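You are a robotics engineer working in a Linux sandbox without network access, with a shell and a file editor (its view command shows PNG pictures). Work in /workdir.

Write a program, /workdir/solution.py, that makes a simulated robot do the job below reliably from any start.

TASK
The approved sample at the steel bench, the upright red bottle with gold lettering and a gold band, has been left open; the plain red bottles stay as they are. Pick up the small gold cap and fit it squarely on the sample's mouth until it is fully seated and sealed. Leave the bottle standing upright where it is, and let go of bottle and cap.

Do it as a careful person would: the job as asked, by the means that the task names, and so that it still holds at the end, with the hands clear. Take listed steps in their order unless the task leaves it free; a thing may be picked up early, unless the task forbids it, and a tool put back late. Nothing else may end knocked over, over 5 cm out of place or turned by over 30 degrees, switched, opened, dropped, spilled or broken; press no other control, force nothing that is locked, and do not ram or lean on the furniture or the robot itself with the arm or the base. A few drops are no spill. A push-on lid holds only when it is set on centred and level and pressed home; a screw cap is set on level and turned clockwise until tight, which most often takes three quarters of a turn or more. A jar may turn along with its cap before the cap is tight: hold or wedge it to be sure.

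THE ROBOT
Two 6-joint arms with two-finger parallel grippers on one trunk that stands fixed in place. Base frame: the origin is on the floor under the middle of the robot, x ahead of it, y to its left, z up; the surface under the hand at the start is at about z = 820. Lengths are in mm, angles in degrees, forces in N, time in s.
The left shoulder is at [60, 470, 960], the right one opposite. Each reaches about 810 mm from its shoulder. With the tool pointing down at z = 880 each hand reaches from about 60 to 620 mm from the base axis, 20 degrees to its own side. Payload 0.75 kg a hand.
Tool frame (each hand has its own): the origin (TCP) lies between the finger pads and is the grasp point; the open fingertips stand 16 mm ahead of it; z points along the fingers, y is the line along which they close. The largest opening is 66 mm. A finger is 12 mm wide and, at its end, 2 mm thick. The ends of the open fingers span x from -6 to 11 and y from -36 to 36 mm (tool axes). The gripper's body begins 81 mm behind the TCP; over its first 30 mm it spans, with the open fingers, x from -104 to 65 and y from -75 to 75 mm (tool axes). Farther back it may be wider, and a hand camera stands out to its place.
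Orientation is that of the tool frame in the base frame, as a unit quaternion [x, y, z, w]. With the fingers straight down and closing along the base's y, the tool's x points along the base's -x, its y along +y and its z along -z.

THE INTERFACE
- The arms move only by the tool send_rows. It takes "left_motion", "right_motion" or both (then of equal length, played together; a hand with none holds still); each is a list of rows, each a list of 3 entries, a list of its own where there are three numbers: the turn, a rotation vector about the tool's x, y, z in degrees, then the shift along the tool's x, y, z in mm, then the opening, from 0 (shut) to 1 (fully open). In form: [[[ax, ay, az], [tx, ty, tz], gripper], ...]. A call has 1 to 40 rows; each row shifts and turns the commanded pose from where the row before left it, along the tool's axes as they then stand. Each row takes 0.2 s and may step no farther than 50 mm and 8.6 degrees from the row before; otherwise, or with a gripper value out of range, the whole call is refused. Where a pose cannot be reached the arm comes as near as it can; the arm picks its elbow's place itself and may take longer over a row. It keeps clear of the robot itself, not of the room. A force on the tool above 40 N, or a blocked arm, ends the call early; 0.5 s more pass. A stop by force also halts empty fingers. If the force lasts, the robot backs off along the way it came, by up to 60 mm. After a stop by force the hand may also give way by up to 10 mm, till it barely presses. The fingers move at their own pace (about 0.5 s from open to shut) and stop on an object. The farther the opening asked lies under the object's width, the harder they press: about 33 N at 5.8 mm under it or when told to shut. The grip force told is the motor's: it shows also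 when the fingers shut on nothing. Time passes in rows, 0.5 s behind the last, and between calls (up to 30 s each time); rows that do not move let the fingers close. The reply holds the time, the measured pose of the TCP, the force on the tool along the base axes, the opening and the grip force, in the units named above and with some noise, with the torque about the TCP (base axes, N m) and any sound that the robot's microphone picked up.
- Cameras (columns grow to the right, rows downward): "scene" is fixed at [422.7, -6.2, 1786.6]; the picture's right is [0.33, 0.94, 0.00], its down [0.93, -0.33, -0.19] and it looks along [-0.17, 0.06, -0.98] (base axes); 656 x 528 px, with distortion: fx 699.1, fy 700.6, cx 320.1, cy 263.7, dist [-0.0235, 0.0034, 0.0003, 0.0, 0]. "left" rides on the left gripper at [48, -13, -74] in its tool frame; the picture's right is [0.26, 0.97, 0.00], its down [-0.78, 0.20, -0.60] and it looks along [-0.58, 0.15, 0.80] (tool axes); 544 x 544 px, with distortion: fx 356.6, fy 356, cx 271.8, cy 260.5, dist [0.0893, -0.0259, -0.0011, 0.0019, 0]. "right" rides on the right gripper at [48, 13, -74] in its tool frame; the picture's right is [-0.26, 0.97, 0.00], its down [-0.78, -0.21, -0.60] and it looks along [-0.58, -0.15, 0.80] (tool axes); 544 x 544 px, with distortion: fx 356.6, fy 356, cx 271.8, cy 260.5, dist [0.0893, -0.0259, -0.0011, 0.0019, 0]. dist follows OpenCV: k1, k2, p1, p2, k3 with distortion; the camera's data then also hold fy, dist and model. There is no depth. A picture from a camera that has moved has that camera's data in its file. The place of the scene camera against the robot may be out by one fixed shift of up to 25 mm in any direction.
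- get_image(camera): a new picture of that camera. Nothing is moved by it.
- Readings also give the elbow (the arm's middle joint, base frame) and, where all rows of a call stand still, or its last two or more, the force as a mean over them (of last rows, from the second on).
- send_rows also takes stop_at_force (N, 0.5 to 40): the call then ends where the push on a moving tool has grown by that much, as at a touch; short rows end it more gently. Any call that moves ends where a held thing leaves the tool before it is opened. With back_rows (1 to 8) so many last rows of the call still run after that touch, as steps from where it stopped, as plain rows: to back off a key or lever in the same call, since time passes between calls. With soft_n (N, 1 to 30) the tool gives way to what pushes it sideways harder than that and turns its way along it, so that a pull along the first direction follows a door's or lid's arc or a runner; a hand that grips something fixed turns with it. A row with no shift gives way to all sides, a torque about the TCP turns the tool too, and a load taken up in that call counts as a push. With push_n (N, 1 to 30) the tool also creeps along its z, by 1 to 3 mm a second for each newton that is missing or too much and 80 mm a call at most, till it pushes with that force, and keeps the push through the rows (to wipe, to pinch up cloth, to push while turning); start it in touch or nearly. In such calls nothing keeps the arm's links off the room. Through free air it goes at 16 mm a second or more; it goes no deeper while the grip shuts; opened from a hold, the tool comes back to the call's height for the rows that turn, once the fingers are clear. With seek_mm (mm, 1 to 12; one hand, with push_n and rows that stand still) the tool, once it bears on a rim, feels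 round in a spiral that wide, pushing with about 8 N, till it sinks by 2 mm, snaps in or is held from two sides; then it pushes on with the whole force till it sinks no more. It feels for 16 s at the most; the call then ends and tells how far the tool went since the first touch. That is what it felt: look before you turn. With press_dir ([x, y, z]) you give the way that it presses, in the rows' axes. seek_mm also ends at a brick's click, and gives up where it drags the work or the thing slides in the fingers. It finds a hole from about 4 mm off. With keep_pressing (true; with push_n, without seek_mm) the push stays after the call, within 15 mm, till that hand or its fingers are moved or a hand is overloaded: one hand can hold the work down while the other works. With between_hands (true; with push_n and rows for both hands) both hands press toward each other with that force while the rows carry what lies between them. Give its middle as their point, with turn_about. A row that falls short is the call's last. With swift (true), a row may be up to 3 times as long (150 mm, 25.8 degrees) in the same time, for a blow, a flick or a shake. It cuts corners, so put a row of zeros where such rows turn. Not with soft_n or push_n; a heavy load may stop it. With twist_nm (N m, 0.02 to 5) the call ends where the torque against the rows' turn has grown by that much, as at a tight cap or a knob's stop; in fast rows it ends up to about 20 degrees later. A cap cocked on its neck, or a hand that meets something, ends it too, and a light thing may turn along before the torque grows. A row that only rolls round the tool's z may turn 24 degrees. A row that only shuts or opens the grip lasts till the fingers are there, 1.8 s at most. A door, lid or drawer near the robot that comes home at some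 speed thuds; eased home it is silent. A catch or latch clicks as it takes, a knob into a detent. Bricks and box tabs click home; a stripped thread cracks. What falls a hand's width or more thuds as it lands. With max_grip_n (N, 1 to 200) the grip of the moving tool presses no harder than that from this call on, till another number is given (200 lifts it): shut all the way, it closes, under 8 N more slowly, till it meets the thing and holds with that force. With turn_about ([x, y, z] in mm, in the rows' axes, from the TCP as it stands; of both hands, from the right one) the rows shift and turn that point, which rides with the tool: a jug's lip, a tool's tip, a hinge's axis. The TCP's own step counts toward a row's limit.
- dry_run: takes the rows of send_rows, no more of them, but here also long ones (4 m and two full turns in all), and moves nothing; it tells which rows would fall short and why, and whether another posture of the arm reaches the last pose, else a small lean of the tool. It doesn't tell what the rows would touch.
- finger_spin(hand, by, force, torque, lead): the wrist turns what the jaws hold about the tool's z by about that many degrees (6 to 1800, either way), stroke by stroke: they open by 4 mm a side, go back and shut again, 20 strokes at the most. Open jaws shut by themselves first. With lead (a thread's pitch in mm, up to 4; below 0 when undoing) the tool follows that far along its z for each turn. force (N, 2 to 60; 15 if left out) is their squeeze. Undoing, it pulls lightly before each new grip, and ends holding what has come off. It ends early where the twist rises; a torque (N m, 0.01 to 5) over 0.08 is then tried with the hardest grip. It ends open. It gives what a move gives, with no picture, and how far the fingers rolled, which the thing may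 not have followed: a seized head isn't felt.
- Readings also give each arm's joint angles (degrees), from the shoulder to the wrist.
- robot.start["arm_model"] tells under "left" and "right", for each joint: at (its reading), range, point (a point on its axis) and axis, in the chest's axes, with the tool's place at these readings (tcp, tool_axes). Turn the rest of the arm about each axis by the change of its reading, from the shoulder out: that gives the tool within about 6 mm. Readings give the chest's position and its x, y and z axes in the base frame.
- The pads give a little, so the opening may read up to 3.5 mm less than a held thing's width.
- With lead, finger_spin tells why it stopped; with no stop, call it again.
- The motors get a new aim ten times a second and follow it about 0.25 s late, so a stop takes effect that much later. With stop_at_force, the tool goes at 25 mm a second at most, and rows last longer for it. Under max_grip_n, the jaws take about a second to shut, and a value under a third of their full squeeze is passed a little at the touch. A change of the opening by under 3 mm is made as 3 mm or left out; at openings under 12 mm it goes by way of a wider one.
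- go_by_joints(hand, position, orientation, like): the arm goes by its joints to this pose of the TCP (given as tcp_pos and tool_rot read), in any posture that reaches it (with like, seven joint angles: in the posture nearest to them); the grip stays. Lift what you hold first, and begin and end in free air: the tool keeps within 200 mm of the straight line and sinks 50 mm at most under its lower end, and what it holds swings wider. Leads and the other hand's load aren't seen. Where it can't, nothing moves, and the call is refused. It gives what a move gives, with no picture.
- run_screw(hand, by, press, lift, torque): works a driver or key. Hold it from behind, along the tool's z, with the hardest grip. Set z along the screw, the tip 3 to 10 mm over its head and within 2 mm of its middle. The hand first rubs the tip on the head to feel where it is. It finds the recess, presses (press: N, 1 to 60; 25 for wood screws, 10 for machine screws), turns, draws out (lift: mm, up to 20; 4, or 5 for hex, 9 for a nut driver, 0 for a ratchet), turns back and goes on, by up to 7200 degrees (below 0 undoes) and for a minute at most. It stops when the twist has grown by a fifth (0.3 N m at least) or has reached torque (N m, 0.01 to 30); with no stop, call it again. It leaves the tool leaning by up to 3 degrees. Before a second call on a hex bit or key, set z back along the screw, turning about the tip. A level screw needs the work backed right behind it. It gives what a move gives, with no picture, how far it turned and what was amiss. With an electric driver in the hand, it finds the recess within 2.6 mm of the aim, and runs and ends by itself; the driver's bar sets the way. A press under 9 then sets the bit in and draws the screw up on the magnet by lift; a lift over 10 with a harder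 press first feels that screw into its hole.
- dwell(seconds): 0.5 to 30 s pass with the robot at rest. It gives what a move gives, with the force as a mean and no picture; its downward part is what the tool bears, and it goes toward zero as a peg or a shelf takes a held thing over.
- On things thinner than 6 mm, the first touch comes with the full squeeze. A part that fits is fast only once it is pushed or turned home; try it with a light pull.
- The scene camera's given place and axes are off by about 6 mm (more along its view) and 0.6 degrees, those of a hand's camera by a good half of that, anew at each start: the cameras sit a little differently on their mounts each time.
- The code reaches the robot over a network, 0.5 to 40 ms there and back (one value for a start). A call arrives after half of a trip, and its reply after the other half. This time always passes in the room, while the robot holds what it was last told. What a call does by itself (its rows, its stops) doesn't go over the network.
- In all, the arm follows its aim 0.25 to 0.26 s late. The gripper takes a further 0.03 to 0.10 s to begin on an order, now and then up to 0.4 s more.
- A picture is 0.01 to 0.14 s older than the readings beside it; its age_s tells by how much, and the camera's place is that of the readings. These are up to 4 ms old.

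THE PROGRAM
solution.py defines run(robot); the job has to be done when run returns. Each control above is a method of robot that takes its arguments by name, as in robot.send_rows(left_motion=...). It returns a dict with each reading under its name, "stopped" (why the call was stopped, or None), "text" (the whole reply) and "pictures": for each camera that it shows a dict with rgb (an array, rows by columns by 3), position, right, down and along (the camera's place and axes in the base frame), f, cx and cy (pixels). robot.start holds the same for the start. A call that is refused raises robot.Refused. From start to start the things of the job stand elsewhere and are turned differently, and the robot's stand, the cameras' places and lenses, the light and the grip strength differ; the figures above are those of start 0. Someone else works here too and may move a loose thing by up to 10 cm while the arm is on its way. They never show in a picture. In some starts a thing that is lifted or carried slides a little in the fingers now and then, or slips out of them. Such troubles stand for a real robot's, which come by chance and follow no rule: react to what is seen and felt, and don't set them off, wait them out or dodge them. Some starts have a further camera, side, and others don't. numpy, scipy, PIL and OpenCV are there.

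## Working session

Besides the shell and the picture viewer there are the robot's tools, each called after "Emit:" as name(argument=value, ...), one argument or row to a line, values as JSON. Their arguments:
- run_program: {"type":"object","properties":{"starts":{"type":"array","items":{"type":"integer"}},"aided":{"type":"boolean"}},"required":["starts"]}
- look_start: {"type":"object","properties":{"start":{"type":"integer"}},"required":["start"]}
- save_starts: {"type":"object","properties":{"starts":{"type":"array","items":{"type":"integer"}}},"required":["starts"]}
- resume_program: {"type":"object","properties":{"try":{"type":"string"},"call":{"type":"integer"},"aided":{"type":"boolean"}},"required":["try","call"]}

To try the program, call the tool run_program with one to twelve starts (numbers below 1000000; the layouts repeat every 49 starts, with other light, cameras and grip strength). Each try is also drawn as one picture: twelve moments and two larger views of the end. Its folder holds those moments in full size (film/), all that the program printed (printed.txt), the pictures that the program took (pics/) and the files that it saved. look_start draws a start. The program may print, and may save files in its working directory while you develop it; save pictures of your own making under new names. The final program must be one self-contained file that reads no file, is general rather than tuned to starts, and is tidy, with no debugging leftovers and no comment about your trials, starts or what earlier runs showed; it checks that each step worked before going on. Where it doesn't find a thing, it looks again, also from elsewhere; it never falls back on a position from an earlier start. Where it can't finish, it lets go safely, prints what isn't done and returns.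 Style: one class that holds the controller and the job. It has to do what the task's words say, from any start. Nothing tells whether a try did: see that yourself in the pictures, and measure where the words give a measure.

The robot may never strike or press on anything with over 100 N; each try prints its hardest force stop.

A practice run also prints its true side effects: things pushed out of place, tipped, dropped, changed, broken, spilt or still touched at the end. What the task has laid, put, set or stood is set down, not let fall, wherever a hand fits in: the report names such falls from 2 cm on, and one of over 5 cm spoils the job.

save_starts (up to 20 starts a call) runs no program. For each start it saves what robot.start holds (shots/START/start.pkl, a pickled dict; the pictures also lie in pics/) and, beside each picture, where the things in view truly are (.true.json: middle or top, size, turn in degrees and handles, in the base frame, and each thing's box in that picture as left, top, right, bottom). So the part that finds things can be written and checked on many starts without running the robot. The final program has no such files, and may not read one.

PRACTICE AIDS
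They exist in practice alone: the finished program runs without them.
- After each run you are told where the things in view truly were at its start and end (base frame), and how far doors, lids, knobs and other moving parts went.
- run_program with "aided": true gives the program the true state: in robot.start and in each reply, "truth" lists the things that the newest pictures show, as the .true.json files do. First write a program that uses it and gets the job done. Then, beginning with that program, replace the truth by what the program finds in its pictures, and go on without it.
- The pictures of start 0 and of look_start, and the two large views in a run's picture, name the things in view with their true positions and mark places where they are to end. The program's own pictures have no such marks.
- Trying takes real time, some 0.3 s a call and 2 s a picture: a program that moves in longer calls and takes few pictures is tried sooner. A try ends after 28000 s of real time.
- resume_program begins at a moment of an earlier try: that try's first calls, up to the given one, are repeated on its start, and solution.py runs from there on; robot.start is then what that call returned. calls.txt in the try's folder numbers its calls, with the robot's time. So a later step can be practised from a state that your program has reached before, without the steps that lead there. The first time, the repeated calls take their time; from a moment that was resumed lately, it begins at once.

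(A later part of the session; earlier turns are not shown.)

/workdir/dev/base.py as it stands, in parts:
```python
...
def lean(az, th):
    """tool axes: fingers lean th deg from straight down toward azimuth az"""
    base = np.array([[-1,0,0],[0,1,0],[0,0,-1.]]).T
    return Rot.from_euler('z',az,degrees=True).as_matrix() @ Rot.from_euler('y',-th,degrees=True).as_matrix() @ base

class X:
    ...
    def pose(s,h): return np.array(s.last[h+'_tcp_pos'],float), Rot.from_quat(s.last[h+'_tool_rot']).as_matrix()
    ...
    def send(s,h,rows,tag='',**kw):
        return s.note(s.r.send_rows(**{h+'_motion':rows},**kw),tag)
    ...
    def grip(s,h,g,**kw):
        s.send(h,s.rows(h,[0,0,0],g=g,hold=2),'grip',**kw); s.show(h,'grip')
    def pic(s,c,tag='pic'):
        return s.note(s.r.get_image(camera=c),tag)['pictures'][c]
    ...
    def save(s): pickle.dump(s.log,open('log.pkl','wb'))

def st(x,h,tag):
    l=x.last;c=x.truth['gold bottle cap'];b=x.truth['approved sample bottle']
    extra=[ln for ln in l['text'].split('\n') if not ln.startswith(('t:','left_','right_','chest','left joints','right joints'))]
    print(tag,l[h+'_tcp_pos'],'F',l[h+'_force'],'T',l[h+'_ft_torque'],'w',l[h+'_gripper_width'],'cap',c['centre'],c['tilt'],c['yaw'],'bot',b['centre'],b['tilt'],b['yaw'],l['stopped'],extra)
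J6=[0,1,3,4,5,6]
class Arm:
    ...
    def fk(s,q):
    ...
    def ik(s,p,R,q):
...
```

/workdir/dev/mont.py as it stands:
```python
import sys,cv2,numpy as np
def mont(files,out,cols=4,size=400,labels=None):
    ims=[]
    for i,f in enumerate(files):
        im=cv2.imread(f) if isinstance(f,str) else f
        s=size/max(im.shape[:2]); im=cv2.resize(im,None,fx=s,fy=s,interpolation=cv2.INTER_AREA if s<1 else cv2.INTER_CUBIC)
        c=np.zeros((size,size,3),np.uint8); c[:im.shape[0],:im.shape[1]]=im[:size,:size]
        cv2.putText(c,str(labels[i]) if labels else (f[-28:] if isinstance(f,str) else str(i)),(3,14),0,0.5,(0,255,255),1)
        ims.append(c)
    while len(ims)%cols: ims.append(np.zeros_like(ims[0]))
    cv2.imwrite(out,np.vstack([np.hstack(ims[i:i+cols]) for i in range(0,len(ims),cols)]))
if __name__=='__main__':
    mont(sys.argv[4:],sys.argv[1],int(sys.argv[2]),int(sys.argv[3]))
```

View /workdir/dev/p.png

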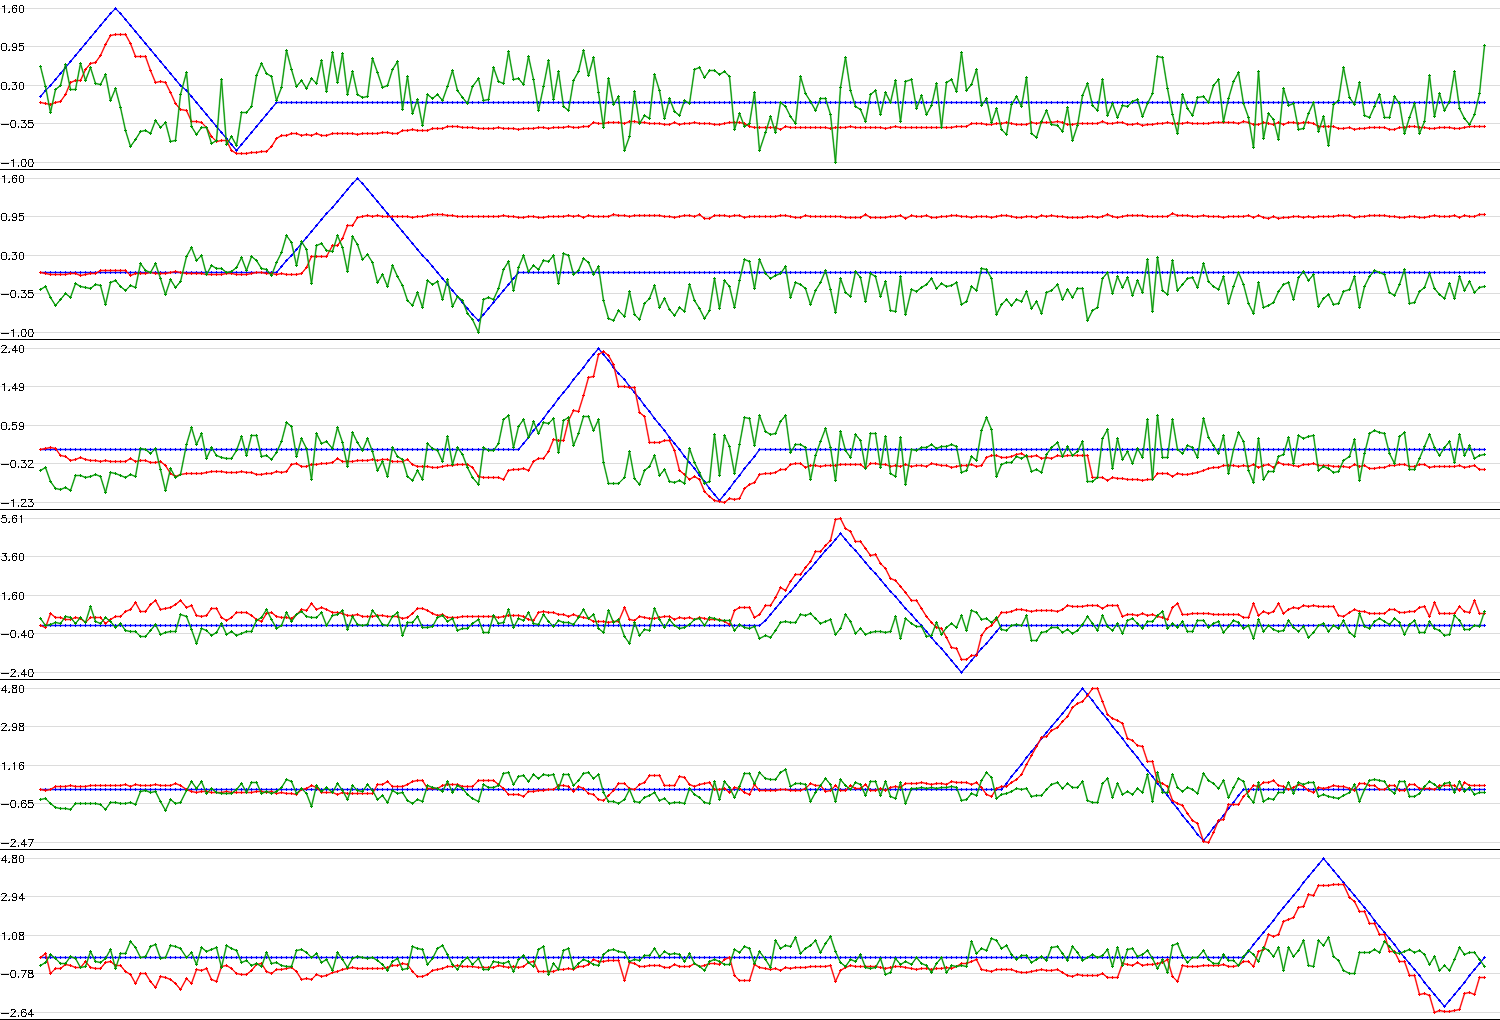

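```bash
cd /workdir && cat > dev/a3.py <<'E'
import sys,pickle
sys.path.insert(0,'dev')
from base import *
L=pickle.load(open(sys.argv[1]+'/log.pkl','rb'))
L=[(t,r) for t,r in L if 'left_tcp_pos' in r]
for t,r in L[:16]+L[100:103]+L[-3:]:
    print(t,r['t'],r['right_tcp_pos'],r['right_joint angles'],r['right_force'],r['right_ft_torque'],r['chest position'])
for t,r in L[-30:]:
    print(t,r['t'],r['left_tcp_pos'],r['left_joint angles'],r['left_force'],r['left_ft_torque'])
E
python3 dev/a3.py runs/006_start25; cat runs/006_start25/pics/0{03,24,28}_right.json
```

```text
start 0.0 [276.5, -89.6, 1152.9] [60.4, 23.9, 0.0, 37.7, 0.0, 119.1, 60.3] [1.1, 1.8, 0.8] [-0.08, 0.01, 0.02] [0.1, 0.1, 960.1]
go 2.5 [313.5, -129.6, 1145.9] [53.4, -13.7, 0.0, 99.1, -0.1, 50.7, 0.0] [6.8, 11.5, 7.7] [-0.35, 0.16, 0.0] [0.1, 0.1, 960.1]
go 3.9 [322.0, -118.9, 1045.9] [53.0, -10.4, 0.0, 116.5, 1.1, 27.2, -1.0] [-0.8, 0.8, 6.5] [-0.37, 0.13, 0.02] [0.1, 0.1, 960.1]
go 6.5 [322.0, -118.6, 1044.5] [53.0, -10.3, 0.0, 116.7, 1.1, 26.9, -1.1] [0.0, 0.2, 7.0] [-0.34, 0.28, -0.02] [0.1, 0.1, 960.1]
go 8.6 [322.0, -118.6, 1044.5] [53.0, -10.3, 0.0, 116.7, 1.1, 26.9, -1.1] [-0.1, 0.4, 6.0] [-0.32, 0.29, 0.01] [0.1, 0.1, 960.1]
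go 9.6 [322.0, -118.6, 1044.5] [53.0, -10.3, 0.0, 116.7, 1.1, 26.9, -1.1] [-0.3, 0.2, 6.7] [-0.33, 0.27, 0.03] [0.1, 0.1, 960.1]
go 11.7 [322.0, -118.6, 1044.5] [53.0, -10.3, 0.0, 116.7, 1.1, 26.9, -1.1] [0.7, 0.3, 6.9] [-0.31, 0.31, -0.01] [0.1, 0.1, 960.1]
grip 13.2 [322.0, -118.6, 1044.5] [53.0, -10.3, 0.0, 116.7, 1.1, 26.9, -1.1] [-1.3, 0.4, 6.5] [-0.32, 0.29, 0.04] [0.1, 0.1, 960.1]
go 15.5 [322.0, -118.6, 1044.5] [53.0, -10.3, 0.0, 116.7, 1.1, 26.9, -1.1] [0.7, -0.4, 6.7] [-0.34, 0.29, -0.01] [0.1, 0.1, 960.1]
go 17.7 [322.0, -118.7, 1044.5] [53.0, -10.3, 0.0, 116.7, 1.1, 26.9, -1.1] [0.3, 0.0, 6.8] [-0.31, 0.25, 0.01] [0.1, 0.1, 960.1]
go 18.8 [322.0, -118.7, 1044.5] [53.0, -10.3, 0.0, 116.7, 1.1, 26.9, -1.1] [1.1, -0.1, 6.1] [-0.36, 0.25, -0.01] [0.1, 0.1, 960.1]
go 19.8 [322.0, -118.6, 1044.5] [53.0, -10.3, 0.0, 116.7, 1.1, 26.9, -1.1] [0.4, -0.4, 6.7] [-0.32, 0.29, -0.01] [0.1, 0.1, 960.1]
j 0 0.1 20.5 [322.0, -118.7, 1044.5] [53.0, -10.3, 0.0, 116.7, 1.1, 26.9, -1.1] [0.8, 0.5, 6.8] [-0.34, 0.28, 0.03] [0.1, 0.1, 960.1]
j 0 0.1 21.2 [322.0, -118.7, 1044.5] [53.0, -10.3, 0.0, 116.7, 1.1, 26.9, -1.1] [0.8, -0.5, 7.0] [-0.3, 0.29, 0.01] [0.1, 0.1, 960.1]
j 0 0.1 22.0 [322.0, -118.7, 1044.5] [53.0, -10.3, 0.0, 116.7, 1.1, 26.9, -1.1] [0.5, 0.5, 6.5] [-0.33, 0.28, 0.03] [0.1, 0.1, 960.1]
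j 0 0.1 22.7 [322.0, -118.7, 1044.5] [53.0, -10.3, 0.0, 116.7, 1.1, 26.9, -1.1] [0.0, 1.4, 6.9] [-0.29, 0.27, 0.01] [0.1, 0.1, 960.1]
j 1 0.1 85.5 [321.9, -118.7, 1044.3] [53.0, -10.3, 0.0, 116.7, 1.1, 26.9, -1.1] [0.9, 0.2, 6.7] [-0.3, 0.25, 0.04] [0.1, 0.1, 960.1]
j 1 0.1 86.3 [321.9, -118.7, 1044.3] [53.0, -10.3, 0.0, 116.7, 1.1, 26.9, -1.1] [-0.2, -0.8, 6.7] [-0.32, 0.27, 0.04] [0.1, 0.1, 960.1]
j 1 0.1 87.0 [321.9, -118.7, 1044.3] [53.0, -10.3, 0.0, 116.7, 1.1, 26.9, -1.1] [-0.6, 0.3, 6.6] [-0.35, 0.27, 0.0] [0.1, 0.1, 960.1]
j 5 0.3 230.0 [321.9, -119.2, 1043.5] [53.0, -10.3, 0.0, 116.8, 1.1, 26.9, -1.1] [-0.6, -0.7, 6.0] [-0.31, 0.29, 0.02] [0.1, 0.1, 960.1]
j 5 0.3 230.8 [321.9, -119.2, 1043.5] [53.0, -10.3, 0.0, 116.8, 1.1, 26.9, -1.1] [-1.5, 0.4, 4.6] [-0.27, 0.29, 0.0] [0.1, 0.1, 960.1]
j 5 0.3 231.5 [321.9, -119.2, 1043.5] [53.0, -10.3, 0.0, 116.8, 1.1, 26.9, -1.1] [0.1, -0.9, 6.2] [-0.26, 0.27, 0.01] [0.1, 0.1, 960.1]
j 5 -0.3 210.1 [392.4, -29.7, 1112.1] [56.3, 16.0, 0.0, 74.2, 0.3, 36.5, 3.5] [-1.8, 3.0, -4.8] [0.11, 0.14, -0.05]
j 5 -0.3 210.8 [392.4, -29.7, 1112.1] [56.3, 16.0, 0.0, 74.2, 0.2, 36.5, 3.5] [0.6, 1.3, -2.0] [0.32, 0.32, 0.0]
j 5 -0.3 211.6 [392.0, -30.1, 1112.3] [56.3, 16.0, 0.0, 74.2, 0.5, 36.4, 2.8] [0.7, -0.8, -1.3] [0.29, 0.3, 0.03]
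j 5 -0.3 212.3 [392.2, -30.1, 1112.4] [56.3, 16.0, 0.0, 74.2, 0.5, 36.4, 2.8] [3.9, -6.0, 2.0] [0.29, 0.32, 0.01]
j 5 -0.3 213.0 [391.9, -29.6, 1111.7] [56.3, 16.0, 0.0, 74.2, 0.5, 36.7, 2.2] [-3.8, 6.9, -7.4] [-0.29, -0.25, 0.02]
j 5 -0.3 213.8 [391.9, -29.6, 1111.6] [56.3, 16.0, 0.0, 74.2, 0.5, 36.7, 2.2] [0.5, -1.6, -1.4] [0.03, -0.04, 0.02]
j 5 -0.3 214.5 [392.1, -29.9, 1112.1] [56.3, 16.0, 0.0, 74.2, 0.5, 36.5, 1.6] [5.4, -9.0, 2.9] [0.37, 0.21, -0.01]
j 5 -0.3 215.2 [392.1, -29.9, 1112.1] [56.3, 16.0, 0.0, 74.2, 0.5, 36.5, 1.6] [5.6, -8.7, 3.5] [0.36, 0.15, 0.02]
j 5 -0.3 215.9 [392.2, -30.2, 1112.5] [56.3, 16.0, 0.0, 74.2, 0.4, 36.4, 1.0] [5.6, -8.0, 3.2] [0.37, 0.18, 0.03]
j 5 -0.3 216.7 [392.2, -30.2, 1112.5] [56.3, 16.0, 0.0, 74.2, 0.4, 36.4, 1.0] [5.1, -8.5, 3.0] [0.39, 0.14, -0.02]
j 5 -0.3 217.4 [392.0, -29.8, 1111.9] [56.3, 16.0, 0.0, 74.2, 0.5, 36.6, 0.4] [1.2, -2.7, -2.1] [-0.03, -0.1, -0.01]
j 5 -0.3 218.2 [392.0, -29.8, 1111.9] [56.3, 16.0, 0.0, 74.2, 0.5, 36.6, 0.4] [-0.8, 1.5, -3.9] [-0.15, -0.17, 0.03]
j 5 -0.3 218.9 [392.2, -30.1, 1112.4] [56.3, 16.0, 0.0, 74.2, 0.5, 36.4, -0.2] [5.9, -9.0, 1.8] [0.36, 0.18, 0.03]
j 5 -0.3 219.6 [392.2, -30.1, 1112.4] [56.3, 16.0, 0.0, 74.2, 0.5, 36.4, -0.2] [4.2, -8.2, 3.5] [0.36, 0.2, -0.01]
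j 5 -0.3 220.3 [391.6, -29.9, 1111.9] [56.3, 16.0, 0.0, 74.2, 0.6, 36.6, -1.0] [-2.1, 2.2, -5.2] [-0.1, -0.15, 0.02]
j 5 -0.3 221.1 [391.6, -29.9, 1111.9] [56.3, 16.0, 0.0, 74.2, 0.6, 36.6, -1.0] [-1.7, 2.4, -5.1] [-0.1, -0.14, 0.04]
j 5 -0.3 221.8 [391.5, -30.2, 1112.2] [56.3, 16.0, 0.0, 74.2, 0.7, 36.5, -1.8] [-0.5, -1.2, -1.7] [0.34, 0.16, 0.01]
j 5 -0.3 222.5 [391.4, -30.3, 1112.2] [56.3, 16.0, 0.0, 74.2, 0.8, 36.5, -1.8] [2.8, -5.3, 0.0] [0.25, 0.16, -0.02]
j 5 -0.3 223.3 [392.6, -29.8, 1112.7] [56.3, 16.0, 0.0, 74.2, 0.2, 36.4, -1.8] [5.9, -7.1, 2.9] [0.32, 0.29, -0.02]
j 5 -0.3 224.0 [391.4, -30.7, 1112.4] [56.3, 16.0, 0.0, 74.2, 0.9, 36.4, -2.6] [2.3, -4.5, -1.5] [-0.29, -0.24, 0.05]
j 5 -0.3 224.7 [391.9, -29.9, 1112.1] [56.3, 16.0, 0.0, 74.2, 0.4, 36.6, -2.6] [1.7, -2.0, -2.8] [-0.29, -0.09, 0.01]
j 5 -0.3 225.5 [392.0, -29.9, 1112.1] [56.3, 16.0, 0.0, 74.2, 0.4, 36.6, -2.6] [4.3, -6.9, -1.7] [-0.15, -0.01, -0.02]
j 5 0.3 226.2 [392.0, -29.9, 1112.1] [56.3, 16.0, 0.0, 74.2, 0.4, 36.6, -2.6] [4.0, -5.9, 0.2] [-0.15, 0.02, -0.01]
j 5 0.3 226.9 [392.2, -29.8, 1112.1] [56.3, 16.0, 0.0, 74.2, 0.3, 36.6, -2.5] [0.6, 1.1, -4.2] [-0.26, -0.14, -0.02]
j 5 0.3 227.7 [391.7, -30.4, 1112.5] [56.3, 16.0, 0.0, 74.2, 0.7, 36.4, -2.5] [5.2, -8.3, 2.6] [0.4, 0.15, 0.03]
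j 5 0.3 228.6 [391.6, -29.8, 1111.8] [56.3, 16.0, 0.0, 74.2, 0.5, 36.7, -1.8] [0.5, -1.7, -1.6] [0.24, 0.13, 0.0]
j 5 0.3 229.3 [391.7, -29.9, 1111.9] [56.3, 16.0, 0.0, 74.2, 0.5, 36.6, -1.8] [2.1, -4.6, 0.8] [0.38, 0.18, 0.03]
j 5 0.3 230.0 [390.7, -30.6, 1112.1] [56.3, 16.0, 0.0, 74.2, 1.1, 36.6, -1.9] [0.0, -0.8, -1.7] [0.41, 0.21, 0.02]
j 5 0.3 230.8 [392.0, -30.2, 1112.3] [56.3, 16.0, 0.0, 74.2, 0.5, 36.5, -1.1] [1.1, -0.9, -1.0] [0.32, 0.28, -0.06]
j 5 0.3 231.5 [392.0, -30.2, 1112.3] [56.3, 16.0, 0.0, 74.2, 0.5, 36.5, -1.1] [2.5, -0.1, -0.8] [0.31, 0.31, -0.03]
{"position": [259.4, -181.4, 1060.1], "right": [-0.6702, 0.7167, 0.1927], "down": [0.2274, -0.0488, 0.9726], "along": [0.7065, 0.6956, -0.1303], "f": 356.6, "cx": 271.8, "cy": 260.5, "fy": 356.0, "dist": [0.0893, -0.0259, -0.0011, 0.0019, 0], "model": "radial", "age_s": 0.041}{"position": [259.2, -181.3, 1059.0], "right": [-0.67, 0.7169, 0.1928], "down": [0.2279, -0.0484, 0.9725], "along": [0.7065, 0.6955, -0.1309], "f": 356.6, "cx": 271.8, "cy": 260.5, "fy": 356.0, "dist": [0.0893, -0.0259, -0.0011, 0.0019, 0], "model": "radial", "age_s": 0.047}{"position": [259.2, -181.3, 1059.0], "right": [-0.67, 0.7169, 0.1927], "down": [0.2279, -0.0484, 0.9725], "along": [0.7065, 0.6955, -0.1309], "f": 356.6, "cx": 271.8, "cy": 260.5, "fy": 356.0, "dist": [0.0893, -0.0259, -0.0011, 0.0019, 0], "model": "radial", "age_s": 0.026}
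```

```bash
cd /workdir && cat >> dev/base.py <<'E'

class Y(X):
    def __init__(s,robot):
        super().__init__(robot)
        s.arm={h:Arm(robot.start['arm_model'][h],np.array([0,0,960.])) for h in('left','right')}
        s.qc={h:s.arm[h].at.copy() for h in s.arm}
    def q(s,h):
        return s.arm[h].ik(*s.pose(h),np.array(s.last[h+'_joint angles'])[J6])
    def toq(s,h,qc,step=30,tag='m',hold=0,**kw):
        p0,R0,_=s.arm[h].fk(s.qc[h]); p1,R1,_=s.arm[h].fk(qc)
        rv=Rot.from_matrix(R0.T@R1).as_rotvec(degrees=True)
        n=int(max(1,np.ceil(np.linalg.norm(p1-p0)/step),np.ceil(np.linalg.norm(rv)/7)))
        rows=[[(rv/n).tolist(),((R0@Rot.from_rotvec(rv*i/n,degrees=True).as_matrix()).T@(p1-p0)/n).tolist(),s.g[h]] for i in range(n)]
        q0=s.q(h); s.qc[h]=qc.copy()
        r=s.send(h,rows+[[[0,0,0],[0,0,0],s.g[h]]]*hold,tag,**kw); r['dbg']=(h,q0,s.q(h),qc.copy())
        if r['stopped']: print('STOP',r['stopped'])
    def to(s,h,p,R,**kw):
        s.toq(h,s.arm[h].ik(np.array(p,float),R,s.qc[h]),**kw)
def dirn(az): return np.array([np.cos(np.radians(az)),np.sin(np.radians(az)),0])
E
cat > dev/e4.py <<'E'
def run(robot):
    x=Y(robot)
    try: job(x)
    finally: x.save()
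def job(x):
    rng=np.random.default_rng(1)
    c=np.array(x.truth['gold bottle cap']['centre']); b=np.array(x.truth['approved sample bottle']['centre'])
    th=float(np.interp(np.hypot(b[0]-60,b[1]-470),[653,690,725],[40,50,58]))
    az=np.degrees(np.arctan2(c[1]-470,c[0]-60)); R=lean(az,th); u=dirn(az)
    azb=np.degrees(np.arctan2(b[1]-470,b[0]-60)); Rb=lean(azb,th); ub=dirn(azb)
    azr=np.degrees(np.arctan2(b[1]+470,b[0]-60)); ur=dirn(azr)
    B=lambda z:np.r_[b[:2],z]
    x.to('right',B(1150)-ur*170,lean(azr,20)); x.pic('right')
    x.to('right',B(1040)-ur*170,lean(azr,30)); x.pic('right')
    x.to('right',B(1100)-ur*100,lean(azr,20)); x.pic('right')
    x.to('left',c+[0,0,200]-u*110,lean(az,15)); x.pic('left')
    x.to('left',c+[0,0,80]-u*90,lean(az,30)); x.pic('left')
    c=np.array(x.truth['gold bottle cap']['centre'])
    x.to('left',c+[0,0,25]-u*55,R); x.pic('left')
    x.to('left',c+[0,0,25]-u*20,R,step=5); x.pic('left')
    x.to('left',c+[0,0,7]-u*3,R,step=5); x.pic('left')
    x.grip('left',0); st(x,'left','grip'); x.pic('left')
    x.to('left',np.r_[c[:2],1060]-u*60,R); st(x,'left','up'); x.pic('left')
    x.to('left',B(1050)-ub*130,Rb); x.pic('left')
    x.to('left',B(1065)-ub*70,Rb); x.pic('left')
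    x.to('left',B(1105)-ub*45,Rb); x.pic('left')
    x.to('left',B(1110),Rb); x.pic('left');x.pic('right')
    for i in range(6): x.toq('left',x.qc['left'],tag='zero')
    for i in range(24):
        x.to('left',B(1115)+rng.uniform(-12,12,3)-ub*15,lean(azb+rng.uniform(-2,2),th),tag='rnd',step=5)
    p=B(1110.)
    for i in range(14):
        x.to('left',p,Rb,step=3,tag='dn'); st(x,'left','dn')
        d=B(1046+13.5+4)-x.truth['gold bottle cap']['centre']
        p=p+np.r_[d[:2]*.6,np.clip(d[2]*.5,-10,10)]
        if i in(4,8,13): x.pic('left');x.pic('right')
    x.pic('scene')
E
cat dev/base.py dev/e4.py > solution.py
```

```text
(no output)
```

Emit:
run_program(
  starts=[11,1,37],
  aided=true,
)

```text
start 11: the program ran to its end; ended at 70 s after 80 calls; force stops 2, the hardest at 40 N; side effects: sample bottle/cap is still touched; picture: runs/007_start11/film.png
truly, at the start (base frame, mm): approved sample bottle middle [440.0, -142.0, 942.0], turned -90.0 degrees; bench scale tare button middle [344.0, -197.0, 839.0], slid to -0.0 (shut 0.0, open 2.0); bench scale middle [430.0, -142.0, 829.0], turned -90.0 degrees; gold bottle cap middle [500.0, 58.0, 833.0], turned -90.0 degrees
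truly, at the end (base frame, mm): approved sample bottle middle [440.0, -142.0, 942.0], turned -90.0 degrees; gold bottle cap middle [441.0, -143.0, 1059.0], turned -111.0 degrees; bench scale middle [430.0, -142.0, 829.0], turned -90.0 degrees; bench scale tare button middle [344.0, -197.0, 839.0], slid to -0.0 (shut 0.0, open 2.0); gold band decal middle [583.0, -305.0, 820.0], its own corners [[567.0, -231.0, 820.0], [573.0, -381.0, 820.0], [599.0, -380.0, 820.0], [593.0, -230.0, 820.0]], 100% lying open; gold band decal middle [626.0, -305.0, 820.0], its own corners [[613.0, -230.0, 820.0], [613.0, -380.0, 820.0], [639.0, -380.0, 820.0], [639.0, -230.0, 820.0]], 100% lying open; steel water bowl middle [685.0, 8.0, 850.0], turned -90.0 degrees; film with spare decals middle [628.0, -335.0, 820.0], its own corners [[560.0, -215.0, 820.0], [560.0, -455.0, 820.0], [695.0, -455.0, 820.0], [695.0, -215.0, 820.0]], 100% lying open; conveyor main switch middle [761.0, -207.0, 890.0], turned to 90.0 degrees (shut 0.0, open 90.0); flaked band decal middle [669.0, -305.0, 820.0], its own corners [[659.0, -230.0, 820.0], [653.0, -380.0, 820.0], [679.0, -381.0, 820.0], [685.0, -231.0, 820.0]], 100% lying open; speed dial middle [761.0, -253.0, 890.0], turned to 90.0 degrees (shut 0.0, open 180.0); green start key middle [761.0, -296.0, 893.0], slid to -0.0 (shut 0.0, open 6.0); red stop key middle [761.0, -334.0, 893.0], slid to -0.0 (shut 0.0, open 6.0); gold name decal middle [626.0, -422.0, 820.0], its own corners [[576.0, -407.0, 820.0], [578.0, -443.0, 820.0], [676.0, -438.0, 820.0], [674.0, -402.0, 820.0]], 100% lying open; green rubber squeegee middle [610.0, 168.0, 822.0], turned -102.0 degrees; emergency stop middle [761.0, -388.0, 909.0], slid to 0.0 (shut 0.0, open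 9.0)
truly, parts that move: bench scale tare button slides from 0 (shut) to 2 (open) mm: -0 at the start, -0 to -0 on the way, -0 at the end; conveyor main switch turns from 0 (shut) to 90 (open) degrees: 90 at the start, 90 to 90 on the way, 90 at the end; speed dial turns from 0 (shut) to 180 (open) degrees: 90 at the start, 90 to 90 on the way, 90 at the end; green start key slides from 0 (shut) to 6 (open) mm: -0 at the start, -0 to -0 on the way, -0 at the end; red stop key slides from 0 (shut) to 6 (open) mm: -0 at the start, -0 to -0 on the way, -0 at the end; emergency stop slides from 0 (shut) to 9 (open) mm: 0 at the start, 0 to 0 on the way, 0 at the end
.2, 2.3] T [-0.29, -0.18, 0.03] w 35.5 cap [447.0, -151.0, 1059.0] 1 -112.0 bot [440.0, -142.0, 942.0] 0 -90.0 None ['stops so far: 2, the hardest at 40 N']
dn [440.4, -142.3, 1071.1] F [15.1, -26.4, 12.5] T [0.21, 0.1, -0.02] w 35.5 cap [445.0, -148.0, 1060.0] 1 -112.0 bot [440.0, -141.0, 942.0] 0 -90.0 None ['stops so far: 2, the hardest at 40 N']
dn [438.5, -138.8, 1071.1] F [17.6, -29.8, 12.5] T [0.19, 0.12, -0.02] w 35.5 cap [443.0, -145.0, 1060.0] 1 -112.0 bot [439.0, -141.0, 942.0] 1 -90.0 None ['stops so far: 2, the hardest at 40 N']
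dn [437.6, -137.3, 1071.2] F [19.8, -30.5, 13.2] T [0.2, 0.19, 0.0] w 35.5 cap [442.0, -143.0, 1060.0] 1 -112.0 bot [439.0, -140.0, 942.0] 1 -90.0 None ['stops so far: 2, the hardest at 40 N']
dn [436.7, -136.1, 1071.2] F [18.9, -30.2, 12.5] T [0.13, 0.22, 0.0] w 35.5 cap [441.0, -142.0, 1060.0] 2 -111.0 bot [439.0, -140.0, 943.0] 1 -90.0 None ['stops so far: 2, the hardest at 40 N']
dn [436.4, -135.6, 1071.2] F [-1.3, 3.4, -3.3] T [-0.45, -0.05, -0.02] w 35.5 cap [441.0, -142.0, 1060.0] 2 -111.0 bot [439.0, -140.0, 943.0] 1 -90.0 None ['stops so far: 2, the hardest at 40 N']
dn [436.6, -135.5, 1071.5] F [19.3, -30.2, 11.1] T [-0.18, 0.02, 0.0] w 35.5 cap [441.0, -142.0, 1060.0] 2 -111.0 bot [439.0, -140.0, 943.0] 1 -90.0 None ['stops so far: 2, the hardest at 40 N']
dn [434.9, -134.2, 1070.8] F [-9.9, 17.0, -11.0] T [-0.29, -0.04, -0.03] w 35.5 cap [440.0, -140.0, 1059.0] 2 -111.0 bot [440.0, -141.0, 942.0] 0 -90.0 None ['stops so far: 2, the hardest at 40 N']
dn [434.2, -133.0, 1085.7] F [-17.0, 29.7, -10.2] T [-0.25, -0.08, 0.0] w 35.5 cap [439.0, -139.0, 1074.0] 1 -111.0 bot [440.0, -142.0, 942.0] 0 -90.0 None ['stops so far: 2, the hardest at 40 N']
dn [435.3, -134.1, 1085.1] F [-8.5, 16.3, -3.9] T [0.06, 0.15, -0.04] w 35.5 cap [440.0, -140.0, 1074.0] 1 -111.0 bot [440.0, -142.0, 942.0] 0 -90.0 None ['stops so far: 2, the hardest at 40 N']
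dn [435.9, -135.7, 1079.5] F [7.1, -9.5, 8.8] T [0.25, 0.24, -0.04] w 35.5 cap [441.0, -142.0, 1068.0] 1 -111.0 bot [440.0, -142.0, 942.0] 0 -90.0 None ['stops so far: 2, the hardest at 40 N']
dn [436.4, -136.6, 1070.8] F [11.7, -18.2, 9.8] T [0.29, 0.21, -0.02] w 35.5 cap [441.0, -143.0, 1059.0] 1 -111.0 bot [440.0, -142.0, 942.0] 0 -90.0 None ['stops so far: 2, the hardest at 40 N']
dn [436.5, -136.8, 1070.8] F [18.3, -28.6, 14.1] T [0.28, 0.27, -0.05] w 35.5 cap [441.0, -143.0, 1059.0] 1 -111.0 bot [440.0, -142.0, 942.0] 0 -90.0 None ['stops so far: 2, the hardest at 40 N']

start 1: the program ran to its end; ended at 68 s after 80 calls; force stops 0; side effects: sample bottle/cap is still touched; picture: runs/007_start1/film.png
truly, at the start (base frame, mm): approved sample bottle middle [440.0, -41.0, 942.0], turned -90.0 degrees; bench scale tare button middle [344.0, -96.0, 839.0], slid to -0.0 (shut 0.0, open 2.0); bench scale middle [430.0, -41.0, 829.0], turned -90.0 degrees; gold bottle cap middle [500.0, 159.0, 833.0], turned -90.0 degrees
truly, at the end (base frame, mm): approved sample bottle middle [440.0, -41.0, 942.0], turned -90.0 degrees; gold bottle cap middle [441.0, -41.0, 1067.0], turned -107.0 degrees; bench scale middle [430.0, -41.0, 829.0], turned -90.0 degrees; bench scale tare button middle [344.0, -96.0, 839.0], slid to -0.0 (shut 0.0, open 2.0); gold band decal middle [583.0, -255.0, 820.0], its own corners [[567.0, -181.0, 820.0], [573.0, -331.0, 820.0], [599.0, -330.0, 820.0], [593.0, -180.0, 820.0]], 100% lying open; steel water bowl middle [685.0, 109.0, 850.0], turned -90.0 degrees; gold band decal middle [626.0, -255.0, 820.0], its own corners [[613.0, -180.0, 820.0], [613.0, -330.0, 820.0], [639.0, -330.0, 820.0],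 [639.0, -180.0, 820.0]], 100% lying open; conveyor main switch middle [761.0, -157.0, 890.0], turned to 90.0 degrees (shut 0.0, open 90.0); film with spare decals middle [628.0, -285.0, 820.0], its own corners [[560.0, -165.0, 820.0], [560.0, -405.0, 820.0], [695.0, -405.0, 820.0], [695.0, -165.0, 820.0]], 100% lying open; flaked band decal middle [669.0, -255.0, 820.0], its own corners [[659.0, -180.0, 820.0], [653.0, -330.0, 820.0], [679.0, -331.0, 820.0], [685.0, -181.0, 820.0]], 100% lying open; speed dial middle [761.0, -203.0, 890.0], turned to 90.0 degrees (shut 0.0, open 180.0); green rubber squeegee middle [610.0, 269.0, 822.0], turned -102.0 degrees; gold name decal middle [626.0, -372.0, 820.0], its own corners [[576.0, -357.0, 820.0], [578.0, -393.0, 820.0], [676.0, -388.0, 820.0], [674.0, -352.0, 820.0]], 100% lying open
truly, parts that move: bench scale tare button slides from 0 (shut) to 2 (open) mm: -0 at the start, -0 to -0 on the way, -0 at the end; conveyor main switch turns from 0 (shut) to 90 (open) degrees: 90 at the start, 90 to 90 on the way, 90 at the end; speed dial turns from 0 (shut) to 180 (open) degrees: 90 at the start, 90 to 90 on the way, 90 at the end
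 [0.13, 0.06, -0.1] w 35.3 32.2 stop None []
grip [496.2, 160.5, 844.0] F [-8.2, 5.7, 4.7] T [0.13, 0.06, -0.1] w 35.3 cap [499.0, 157.0, 834.0] 0 -90.0 bot [440.0, -41.0, 942.0] 0 -90.0 None []
up [451.9, 192.9, 1044.5] F [1.6, -1.3, -8.7] T [-0.25, -0.21, -0.02] w 35.3 cap [455.0, 190.0, 1034.0] 2 -90.0 bot [440.0, -41.0, 942.0] 0 -90.0 None []
dn [438.0, -40.1, 1113.8] F [-17.8, 23.5, -13.5] T [-0.27, -0.23, 0.0] w 35.3 cap [441.0, -44.0, 1103.0] 1 -107.0 bot [440.0, -41.0, 942.0] 0 -90.0 None []
dn [440.5, -41.5, 1084.7] F [16.2, -22.8, 8.7] T [0.39, 0.21, 0.02] w 35.3 cap [443.0, -46.0, 1074.0] 2 -107.0 bot [440.0, -41.0, 942.0] 0 -90.0 None []
dn [439.8, -40.2, 1073.1] F [18.9, -26.8, 8.9] T [0.39, 0.13, 0.05] w 35.3 cap [442.0, -44.0, 1062.0] 2 -107.0 bot [440.0, -41.0, 942.0] 0 -90.0 None []
dn [438.1, -38.0, 1074.8] F [18.6, -26.6, 8.9] T [0.38, 0.21, 0.0] w 35.3 cap [440.0, -42.0, 1064.0] 2 -107.0 bot [440.0, -41.0, 942.0] 0 -90.0 None []
dn [438.0, -37.6, 1074.5] F [18.9, -26.4, 8.8] T [0.41, 0.17, 0.04] w 35.3 cap [440.0, -42.0, 1064.0] 2 -107.0 bot [440.0, -41.0, 942.0] 0 -90.0 None []
dn [438.0, -37.2, 1074.4] F [18.5, -26.3, 9.4] T [0.39, 0.15, 0.04] w 35.3 cap [440.0, -41.0, 1064.0] 2 -107.0 bot [440.0, -41.0, 942.0] 0 -90.0 None []
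dn [438.0, -37.2, 1074.4] F [18.8, -26.6, 8.2] T [0.39, 0.15, 0.04] w 35.3 cap [440.0, -41.0, 1064.0] 2 -107.0 bot [440.0, -41.0, 942.0] 0 -90.0 None []
dn [438.3, -37.0, 1074.4] F [15.8, -23.0, 6.3] T [0.37, 0.14, 0.08] w 35.3 cap [441.0, -41.0, 1064.0] 2 -107.0 bot [440.0, -41.0, 942.0] 0 -90.0 None []
dn [438.2, -36.6, 1073.1] F [19.2, -26.6, 9.9] T [0.36, 0.23, 0.03] w 35.3 cap [440.0, -40.0, 1062.0] 2 -107.0 bot [440.0, -41.0, 942.0] 0 -90.0 None []
dn [437.9, -36.4, 1074.0] F [6.4, -8.3, -2.1] T [-0.12, -0.19, 0.03] w 35.3 cap [440.0, -40.0, 1063.0] 2 -107.0 bot [440.0, -41.0, 942.0] 0 -90.0 None []
dn [437.8, -36.3, 1074.2] F [-0.7, 1.7, -8.3] T [-0.32, -0.22, -0.03] w 35.3 cap [440.0, -40.0, 1063.0] 2 -107.0 bot [440.0, -41.0, 942.0] 0 -90.0 None []
dn [437.8, -36.3, 1074.2] F [-0.7, 0.6, -8.3] T [-0.3, -0.22, -0.02] w 35.3 cap [440.0, -40.0, 1063.0] 2 -107.0 bot [440.0, -41.0, 942.0] 0 -90.0 None []
dn [438.2, -36.8, 1078.7] F [-3.5, 5.0, -8.9] T [-0.32, -0.17, -0.03] w 35.3 cap [441.0, -41.0, 1068.0] 2 -107.0 bot [440.0, -41.0, 942.0] 0 -90.0 None []
dn [438.4, -36.8, 1077.5] F [17.5, -21.0, 9.1] T [0.29, 0.27, -0.04] w 35.3 cap [441.0, -41.0, 1067.0] 2 -107.0 bot [440.0, -41.0, 942.0] 0 -90.0 None []

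start 37: the program ran to its end; ended at 71 s after 80 calls; force stops 1, the hardest at 40 N; side effects: sample bottle/cap is still touched; picture: runs/007_start37/film.png
truly, at the start (base frame, mm): approved sample bottle middle [340.0, -160.0, 942.0], turned -90.0 degrees; bench scale tare button middle [244.0, -215.0, 839.0], slid to -0.0 (shut 0.0, open 2.0); bench scale middle [330.0, -160.0, 829.0], turned -90.0 degrees; water spray trigger middle [590.0, 585.0, 1000.0], turned to -0.0 degrees (shut 0.0, open 20.0); plain red bottle middle [525.0, 260.0, 924.0], turned -10.0 degrees; gold band decal middle [483.0, -305.0, 820.0], its own corners [[467.0, -231.0, 820.0], [473.0, -381.0, 820.0], [499.0, -380.0, 820.0], [493.0, -230.0, 820.0]], 100% lying open; gold bottle cap middle [400.0, 40.0, 833.0], turned -90.0 degrees; gold band decal middle [526.0, -305.0, 820.0], its own corners [[513.0, -230.0, 820.0], [513.0, -380.0, 820.0], [539.0, -380.0, 820.0], [539.0, -230.0, 820.0]], 100% lying open; water spray middle [620.0, 580.0, 932.0], turned -10.0 degrees; film with spare decals middle [528.0, -335.0, 820.0], its own corners [[460.0, -215.0, 820.0], [460.0, -455.0, 820.0], [595.0, -455.0, 820.0], [595.0, -215.0, 820.0]], 100% lying open
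truly, at the end (base frame, mm): approved sample bottle middle [340.0, -160.0, 942.0], turned -90.0 degrees; gold bottle cap middle [341.0, -160.0, 1061.0], turned -98.0 degrees; bench scale middle [330.0, -160.0, 829.0], turned -90.0 degrees; bench scale tare button middle [244.0, -215.0, 839.0], slid to -0.0 (shut 0.0, open 2.0); gold band decal middle [483.0, -305.0, 820.0], its own corners [[467.0, -231.0, 820.0], [473.0, -381.0, 820.0], [499.0, -380.0, 820.0], [493.0, -230.0, 820.0]], 100% lying open; gold band decal middle [526.0, -305.0, 820.0], its own corners [[513.0, -230.0, 820.0], [513.0, -380.0, 820.0], [539.0, -380.0, 820.0], [539.0, -230.0, 820.0]], 100% lying open; film with spare decals middle [528.0, -335.0, 820.0], its own corners [[460.0, -215.0, 820.0], [460.0, -455.0, 820.0], [595.0, -455.0, 820.0], [595.0, -215.0, 820.0]], 100% lying open; steel water bowl middle [585.0, -10.0, 850.0], turned -90.0 degrees; flaked band decal middle [569.0, -305.0, 820.0], its own corners [[559.0, -230.0, 820.0], [553.0, -380.0, 820.0], [579.0, -381.0, 820.0], [585.0, -231.0, 820.0]], 100% lying open; conveyor main switch middle [661.0, -207.0, 890.0], turned to 90.0 degrees (shut 0.0, open 90.0); speed dial middle [661.0, -253.0, 890.0], turned to 90.0 degrees (shut 0.0, open 180.0); green start key middle [661.0, -296.0, 893.0], slid to -0.0 (shut 0.0, open 6.0); red stop key middle [661.0, -334.0, 893.0], slid to -0.0 (shut 0.0, open 6.0); emergency stop middle [661.0, -388.0, 909.0], slid to 0.0 (shut 0.0, open 9.0); green rubber squeegee middle [510.0, 150.0, 822.0], turned -102.0 degrees
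truly, parts that move: bench scale tare button slides from 0 (shut) to 2 (open) mm: -0 at the start, -0 to -0 on the way, -0 at the end; water spray trigger turns from 0 (shut) to 20 (open) degrees: -0 at the start, -0 to -0 on the way, -0 at the end; speed dial turns from 0 (shut) to 180 (open) degrees: 90 at the start, 90 to 90 on the way, 90 at the end; conveyor main switch turns from 0 (shut) to 90 (open) degrees: 90 at the start, 90 to 90 on the way, 90 at the end; green start key slides from 0 (shut) to 6 (open) mm: -0 at the start, -0 to -0 on the way, -0 at the end; red stop key slides from 0 (shut) to 6 (open) mm: -0 at the start, -0 to -0 on the way, -0 at the end; emergency stop slides from 0 (shut) to 9 (open) mm: 0 at the start, 0 to 0 on the way, 0 at the end
topped in row 2 (left hand): the force on the tool passed its limit at 40 N (the readings are from after the stop); the commanded pose is now the measured one ['stops so far: 1, the hardest at 40 N', 'stopped in row 2 (left hand): the force on the tool passed its limit at 40 N (the readings are from after the stop); the commanded pose is now the measured one']
dn [343.1, -157.4, 1062.8] F [12.1, -29.9, 11.8] T [0.35, 0.08, 0.04] w 35.6 cap [340.0, -167.0, 1060.0] 4 -98.0 bot [340.0, -159.0, 942.0] 0 -90.0 None ['stops so far: 1, the hardest at 40 N']
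dn [341.4, -154.1, 1063.2] F [11.8, -29.3, 11.8] T [0.34, 0.09, 0.06] w 35.6 cap [338.0, -163.0, 1060.0] 4 -98.0 bot [339.0, -158.0, 943.0] 1 -90.0 None ['stops so far: 1, the hardest at 40 N']
dn [341.8, -153.5, 1063.2] F [9.4, -22.0, 7.0] T [-0.04, -0.06, 0.05] w 35.6 cap [339.0, -163.0, 1060.0] 4 -98.0 bot [339.0, -158.0, 943.0] 1 -90.0 None ['stops so far: 1, the hardest at 40 N']
dn [342.0, -151.6, 1063.4] F [11.5, -29.9, 10.8] T [0.14, 0.06, 0.08] w 35.6 cap [339.0, -161.0, 1060.0] 4 -98.0 bot [339.0, -157.0, 943.0] 2 -90.0 None ['stops so far: 1, the hardest at 40 N']
dn [341.9, -150.8, 1063.4] F [-2.6, 1.2, -4.4] T [-0.3, -0.17, 0.05] w 35.6 cap [339.0, -160.0, 1060.0] 4 -98.0 bot [339.0, -156.0, 943.0] 2 -90.0 None ['stops so far: 1, the hardest at 40 N']
dn [342.5, -148.9, 1064.3] F [-8.0, 13.1, -10.1] T [-0.31, -0.18, 0.03] w 35.6 cap [340.0, -158.0, 1061.0] 5 -98.0 bot [340.0, -159.0, 942.0] 0 -90.0 None ['stops so far: 1, the hardest at 40 N']
dn [342.9, -148.9, 1070.8] F [-9.5, 18.3, -10.8] T [-0.34, -0.11, -0.01] w 35.6 cap [341.0, -158.0, 1067.0] 4 -98.0 bot [340.0, -160.0, 942.0] 0 -90.0 None ['stops so far: 1, the hardest at 40 N']
dn [343.4, -149.1, 1073.5] F [-10.4, 22.0, -10.3] T [-0.31, -0.05, -0.05] w 35.6 cap [341.0, -158.0, 1070.0] 4 -98.0 bot [340.0, -160.0, 942.0] 0 -90.0 None ['stops so far: 1, the hardest at 40 N']
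dn [343.8, -149.4, 1074.7] F [-0.9, 1.1, 2.9] T [0.32, 0.22, -0.03] w 35.6 cap [341.0, -159.0, 1071.0] 4 -98.0 bot [340.0, -160.0, 942.0] 0 -90.0 None ['stops so far: 1, the hardest at 40 N']
dn [344.3, -150.2, 1066.7] F [7.9, -14.9, 7.5] T [0.33, 0.19, -0.03] w 35.6 cap [342.0, -159.0, 1064.0] 4 -98.0 bot [340.0, -160.0, 942.0] 0 -90.0 None ['stops so far: 1, the hardest at 40 N']
dn [343.6, -150.5, 1064.3] F [8.5, -16.1, 7.3] T [0.32, 0.22, 0.01] w 35.6 cap [341.0, -160.0, 1061.0] 4 -98.0 bot [340.0, -160.0, 942.0] 0 -90.0 None ['stops so far: 1, the hardest at 40 N']
```

```bash
cd /workdir && cat > dev/a4.py <<'E'
import sys,pickle
sys.path.insert(0,'dev')
from base import *
for run in sys.argv[1:]:
    L=pickle.load(open(run+'/log.pkl','rb'))
    D=[(t,r) for t,r in L if 'dbg' in r and r['dbg'][0]=='left']
    print(run,[(i,t,r['left_tcp_pos'],r['left_force']) for i,(t,r) in enumerate(D) if r['stopped']])
    k=min([i for i,(t,r) in enumerate(D) if r['stopped']]+[len(D)])
    M=np.array([r['dbg'][2]-r['dbg'][1] for t,r in D[:k]]);G=np.array([r['dbg'][3]-r['dbg'][2] for t,r in D[:k]])
    if run==sys.argv[1]:
        for i in range(min(k,24)): print(D[i][0],M[i],G[i],D[i][1]['left_force'])
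    for j in range(6):
        a=G[16:][M[16:,j]>.3,j];b=G[16:][M[16:,j]<-.3,j]
        if len(a) and len(b): print(j,'+ %.2f sd %.2f  - %.2f sd %.2f'%(a.mean(),a.std(),b.mean(),b.std()),len(a),len(b))
E
python3 dev/a4.py runs/007_start1 runs/007_start11 runs/007_start37;  ls runs/007_start11/pics/*.png | tail -n +5 | head -20 | xargs python3 dev/mont.py dev/m1.png 5 400
```

```text
runs/007_start1 []
m [-24.72 -14.36  46.71   0.31 -46.5  -59.62] [-0.02 -1.31  0.31 -0.37 -0.49 -0.4 ] [14.0, -10.5, 3.7]
m [ -0.28   1.51  23.55   0.64 -41.99  -1.16] [ 0.26  0.9   0.47 -1.01 -0.93  0.76] [-0.1, 0.5, 6.2]
m [  0.15  10.31   2.99   2.31 -23.32  -2.39] [ 0.1   0.89  0.31 -3.35 -0.74  3.19] [1.7, -0.5, 6.7]
m [ 0.07  5.02 -7.56 -0.27  2.72  0.4 ] [ 0.03  0.68 -0.51 -3.06  0.11  2.77] [-11.2, 9.1, 3.5]
m [-0.06  4.6  -3.92  1.2  -0.33 -1.17] [ 0.09  0.74 -0.38 -4.26 -0.43  3.94] [-10.1, 6.3, 6.0]
m [ -0.27 -26.02  -5.85  -2.78  33.62   2.76] [ 0.36 -1.5  -0.44 -1.35  0.12  1.05] [1.6, -1.3, -8.7]
m [18.18  3.23 -4.8  -1.27 -0.37  1.5 ] [ 0.29  0.77 -0.47 -0.08 -0.17 -0.45] [-8.7, 12.0, -4.6]
m [  0.16  11.25 -18.21  -0.03   6.96  -0.09] [ 0.12  0.78 -0.62 -0.04 -0.03 -0.37] [-10.2, 13.4, -6.8]
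m [  0.07   5.94 -16.61  -0.13  10.73  -0.01] [ 0.05  0.79 -0.66  0.09 -0.07 -0.36] [-10.1, 15.8, -9.2]
m [ -0.03  14.09 -24.39   0.03  10.3   -0.05] [ 0.08  0.78 -0.79  0.06  0.07 -0.32] [-16.2, 21.4, -12.1]
zero [-0.01  0.5  -0.98  0.01  0.47 -0.01] [ 0.09  0.27  0.19  0.05 -0.4  -0.31] [-17.3, 22.2, -13.4]
zero [0. 0. 0. 0. 0. 0.] [ 0.09  0.27  0.19  0.05 -0.4  -0.31] [-17.4, 22.8, -13.8]
zero [0. 0. 0. 0. 0. 0.] [ 0.09  0.27  0.19  0.05 -0.4  -0.31] [-17.4, 23.4, -13.4]
zero [0. 0. 0. 0. 0. 0.] [ 0.09  0.27  0.19  0.05 -0.4  -0.31] [-17.5, 23.2, -13.3]
zero [0. 0. 0. 0. 0. 0.] [ 0.09  0.27  0.19  0.05 -0.4  -0.31] [-16.4, 24.7, -13.9]
zero [0. 0. 0. 0. 0. 0.] [ 0.09  0.27  0.19  0.05 -0.4  -0.31] [-17.0, 23.2, -13.5]
rnd [-0.27 -6.1  14.94 -0.35 -6.82  0.72] [ 0.05 -1.94  0.22 -0.68 -0.24  0.62] [16.9, -23.6, 9.4]
rnd [ 0.52  0.92 -8.35  0.49  5.15 -0.63] [ 0.3   0.78 -0.8  -0.15  0.34 -0.29] [-15.3, 22.8, -13.4]
rnd [ 0.28  4.34 -7.26 -0.4   3.07  0.01] [ 0.27  0.55 -0.39 -0.27  0.02  0.46] [-14.8, 23.8, -14.2]
rnd [-0.46 -4.56 13.66  0.37 -6.81 -0.46] [-0.12 -2.27  0.82  0.18 -0.66 -0.3 ] [18.0, -24.4, 9.7]
rnd [ 0.6  -0.05 -0.48  0.08 -0.02 -0.06] [ 0.16 -0.98 -0.3   0.02 -0.28 -0.1 ] [-2.0, 4.4, -4.8]
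rnd [-0.22  3.03 -9.15 -1.49  4.52  2.3 ] [-0.06  0.43 -0.1  -0.19 -0.26  0.12] [-16.7, 22.8, -13.6]
rnd [-1.98 -0.15  2.16  3.26 -0.65 -4.66] [-0.01 -1.26  0.65 -0.14 -0.68 -0.15] [13.9, -18.1, 9.7]
rnd [ 0.98 -4.6   9.21 -0.37 -4.13  0.45] [ 0.21 -1.87  0.33 -0.11 -0.24 -0.12] [19.1, -22.3, 9.5]
0 + 0.22 sd 0.07  - -0.07 sd 0.06 11 8
1 + 0.54 sd 0.24  - -2.18 sd 0.18 11 10
2 + 0.67 sd 0.27  - -0.20 sd 0.46 17 14
3 + -0.04 sd 0.22  - -0.21 sd 0.19 12 10
4 + -0.18 sd 0.36  - -0.63 sd 0.21 13 15
5 + 0.19 sd 0.21  - -0.19 sd 0.23 9 12
runs/007_start11 [(16, 'rnd', [437.7, -132.3, 1088.5], [-19.6, 30.8, -12.0]), (28, 'rnd', [431.9, -130.8, 1072.4], [-12.5, 18.6, -8.3])]
runs/007_start37 [(42, 'dn', [343.8, -158.8, 1066.9], [-10.7, 24.5, -9.9])]
0 + -0.04 sd 0.08  - -0.33 sd 0.08 9 8
1 + 0.10 sd 0.46  - -2.90 sd 0.26 10 9
2 + 0.02 sd 0.67  - -1.33 sd 0.90 13 13
3 + 0.94 sd 0.10  - 0.59 sd 0.26 10 11
4 + 0.43 sd 0.47  - -0.34 sd 0.41 12 14
5 + 0.10 sd 0.28  - -0.32 sd 0.13 11 10
```

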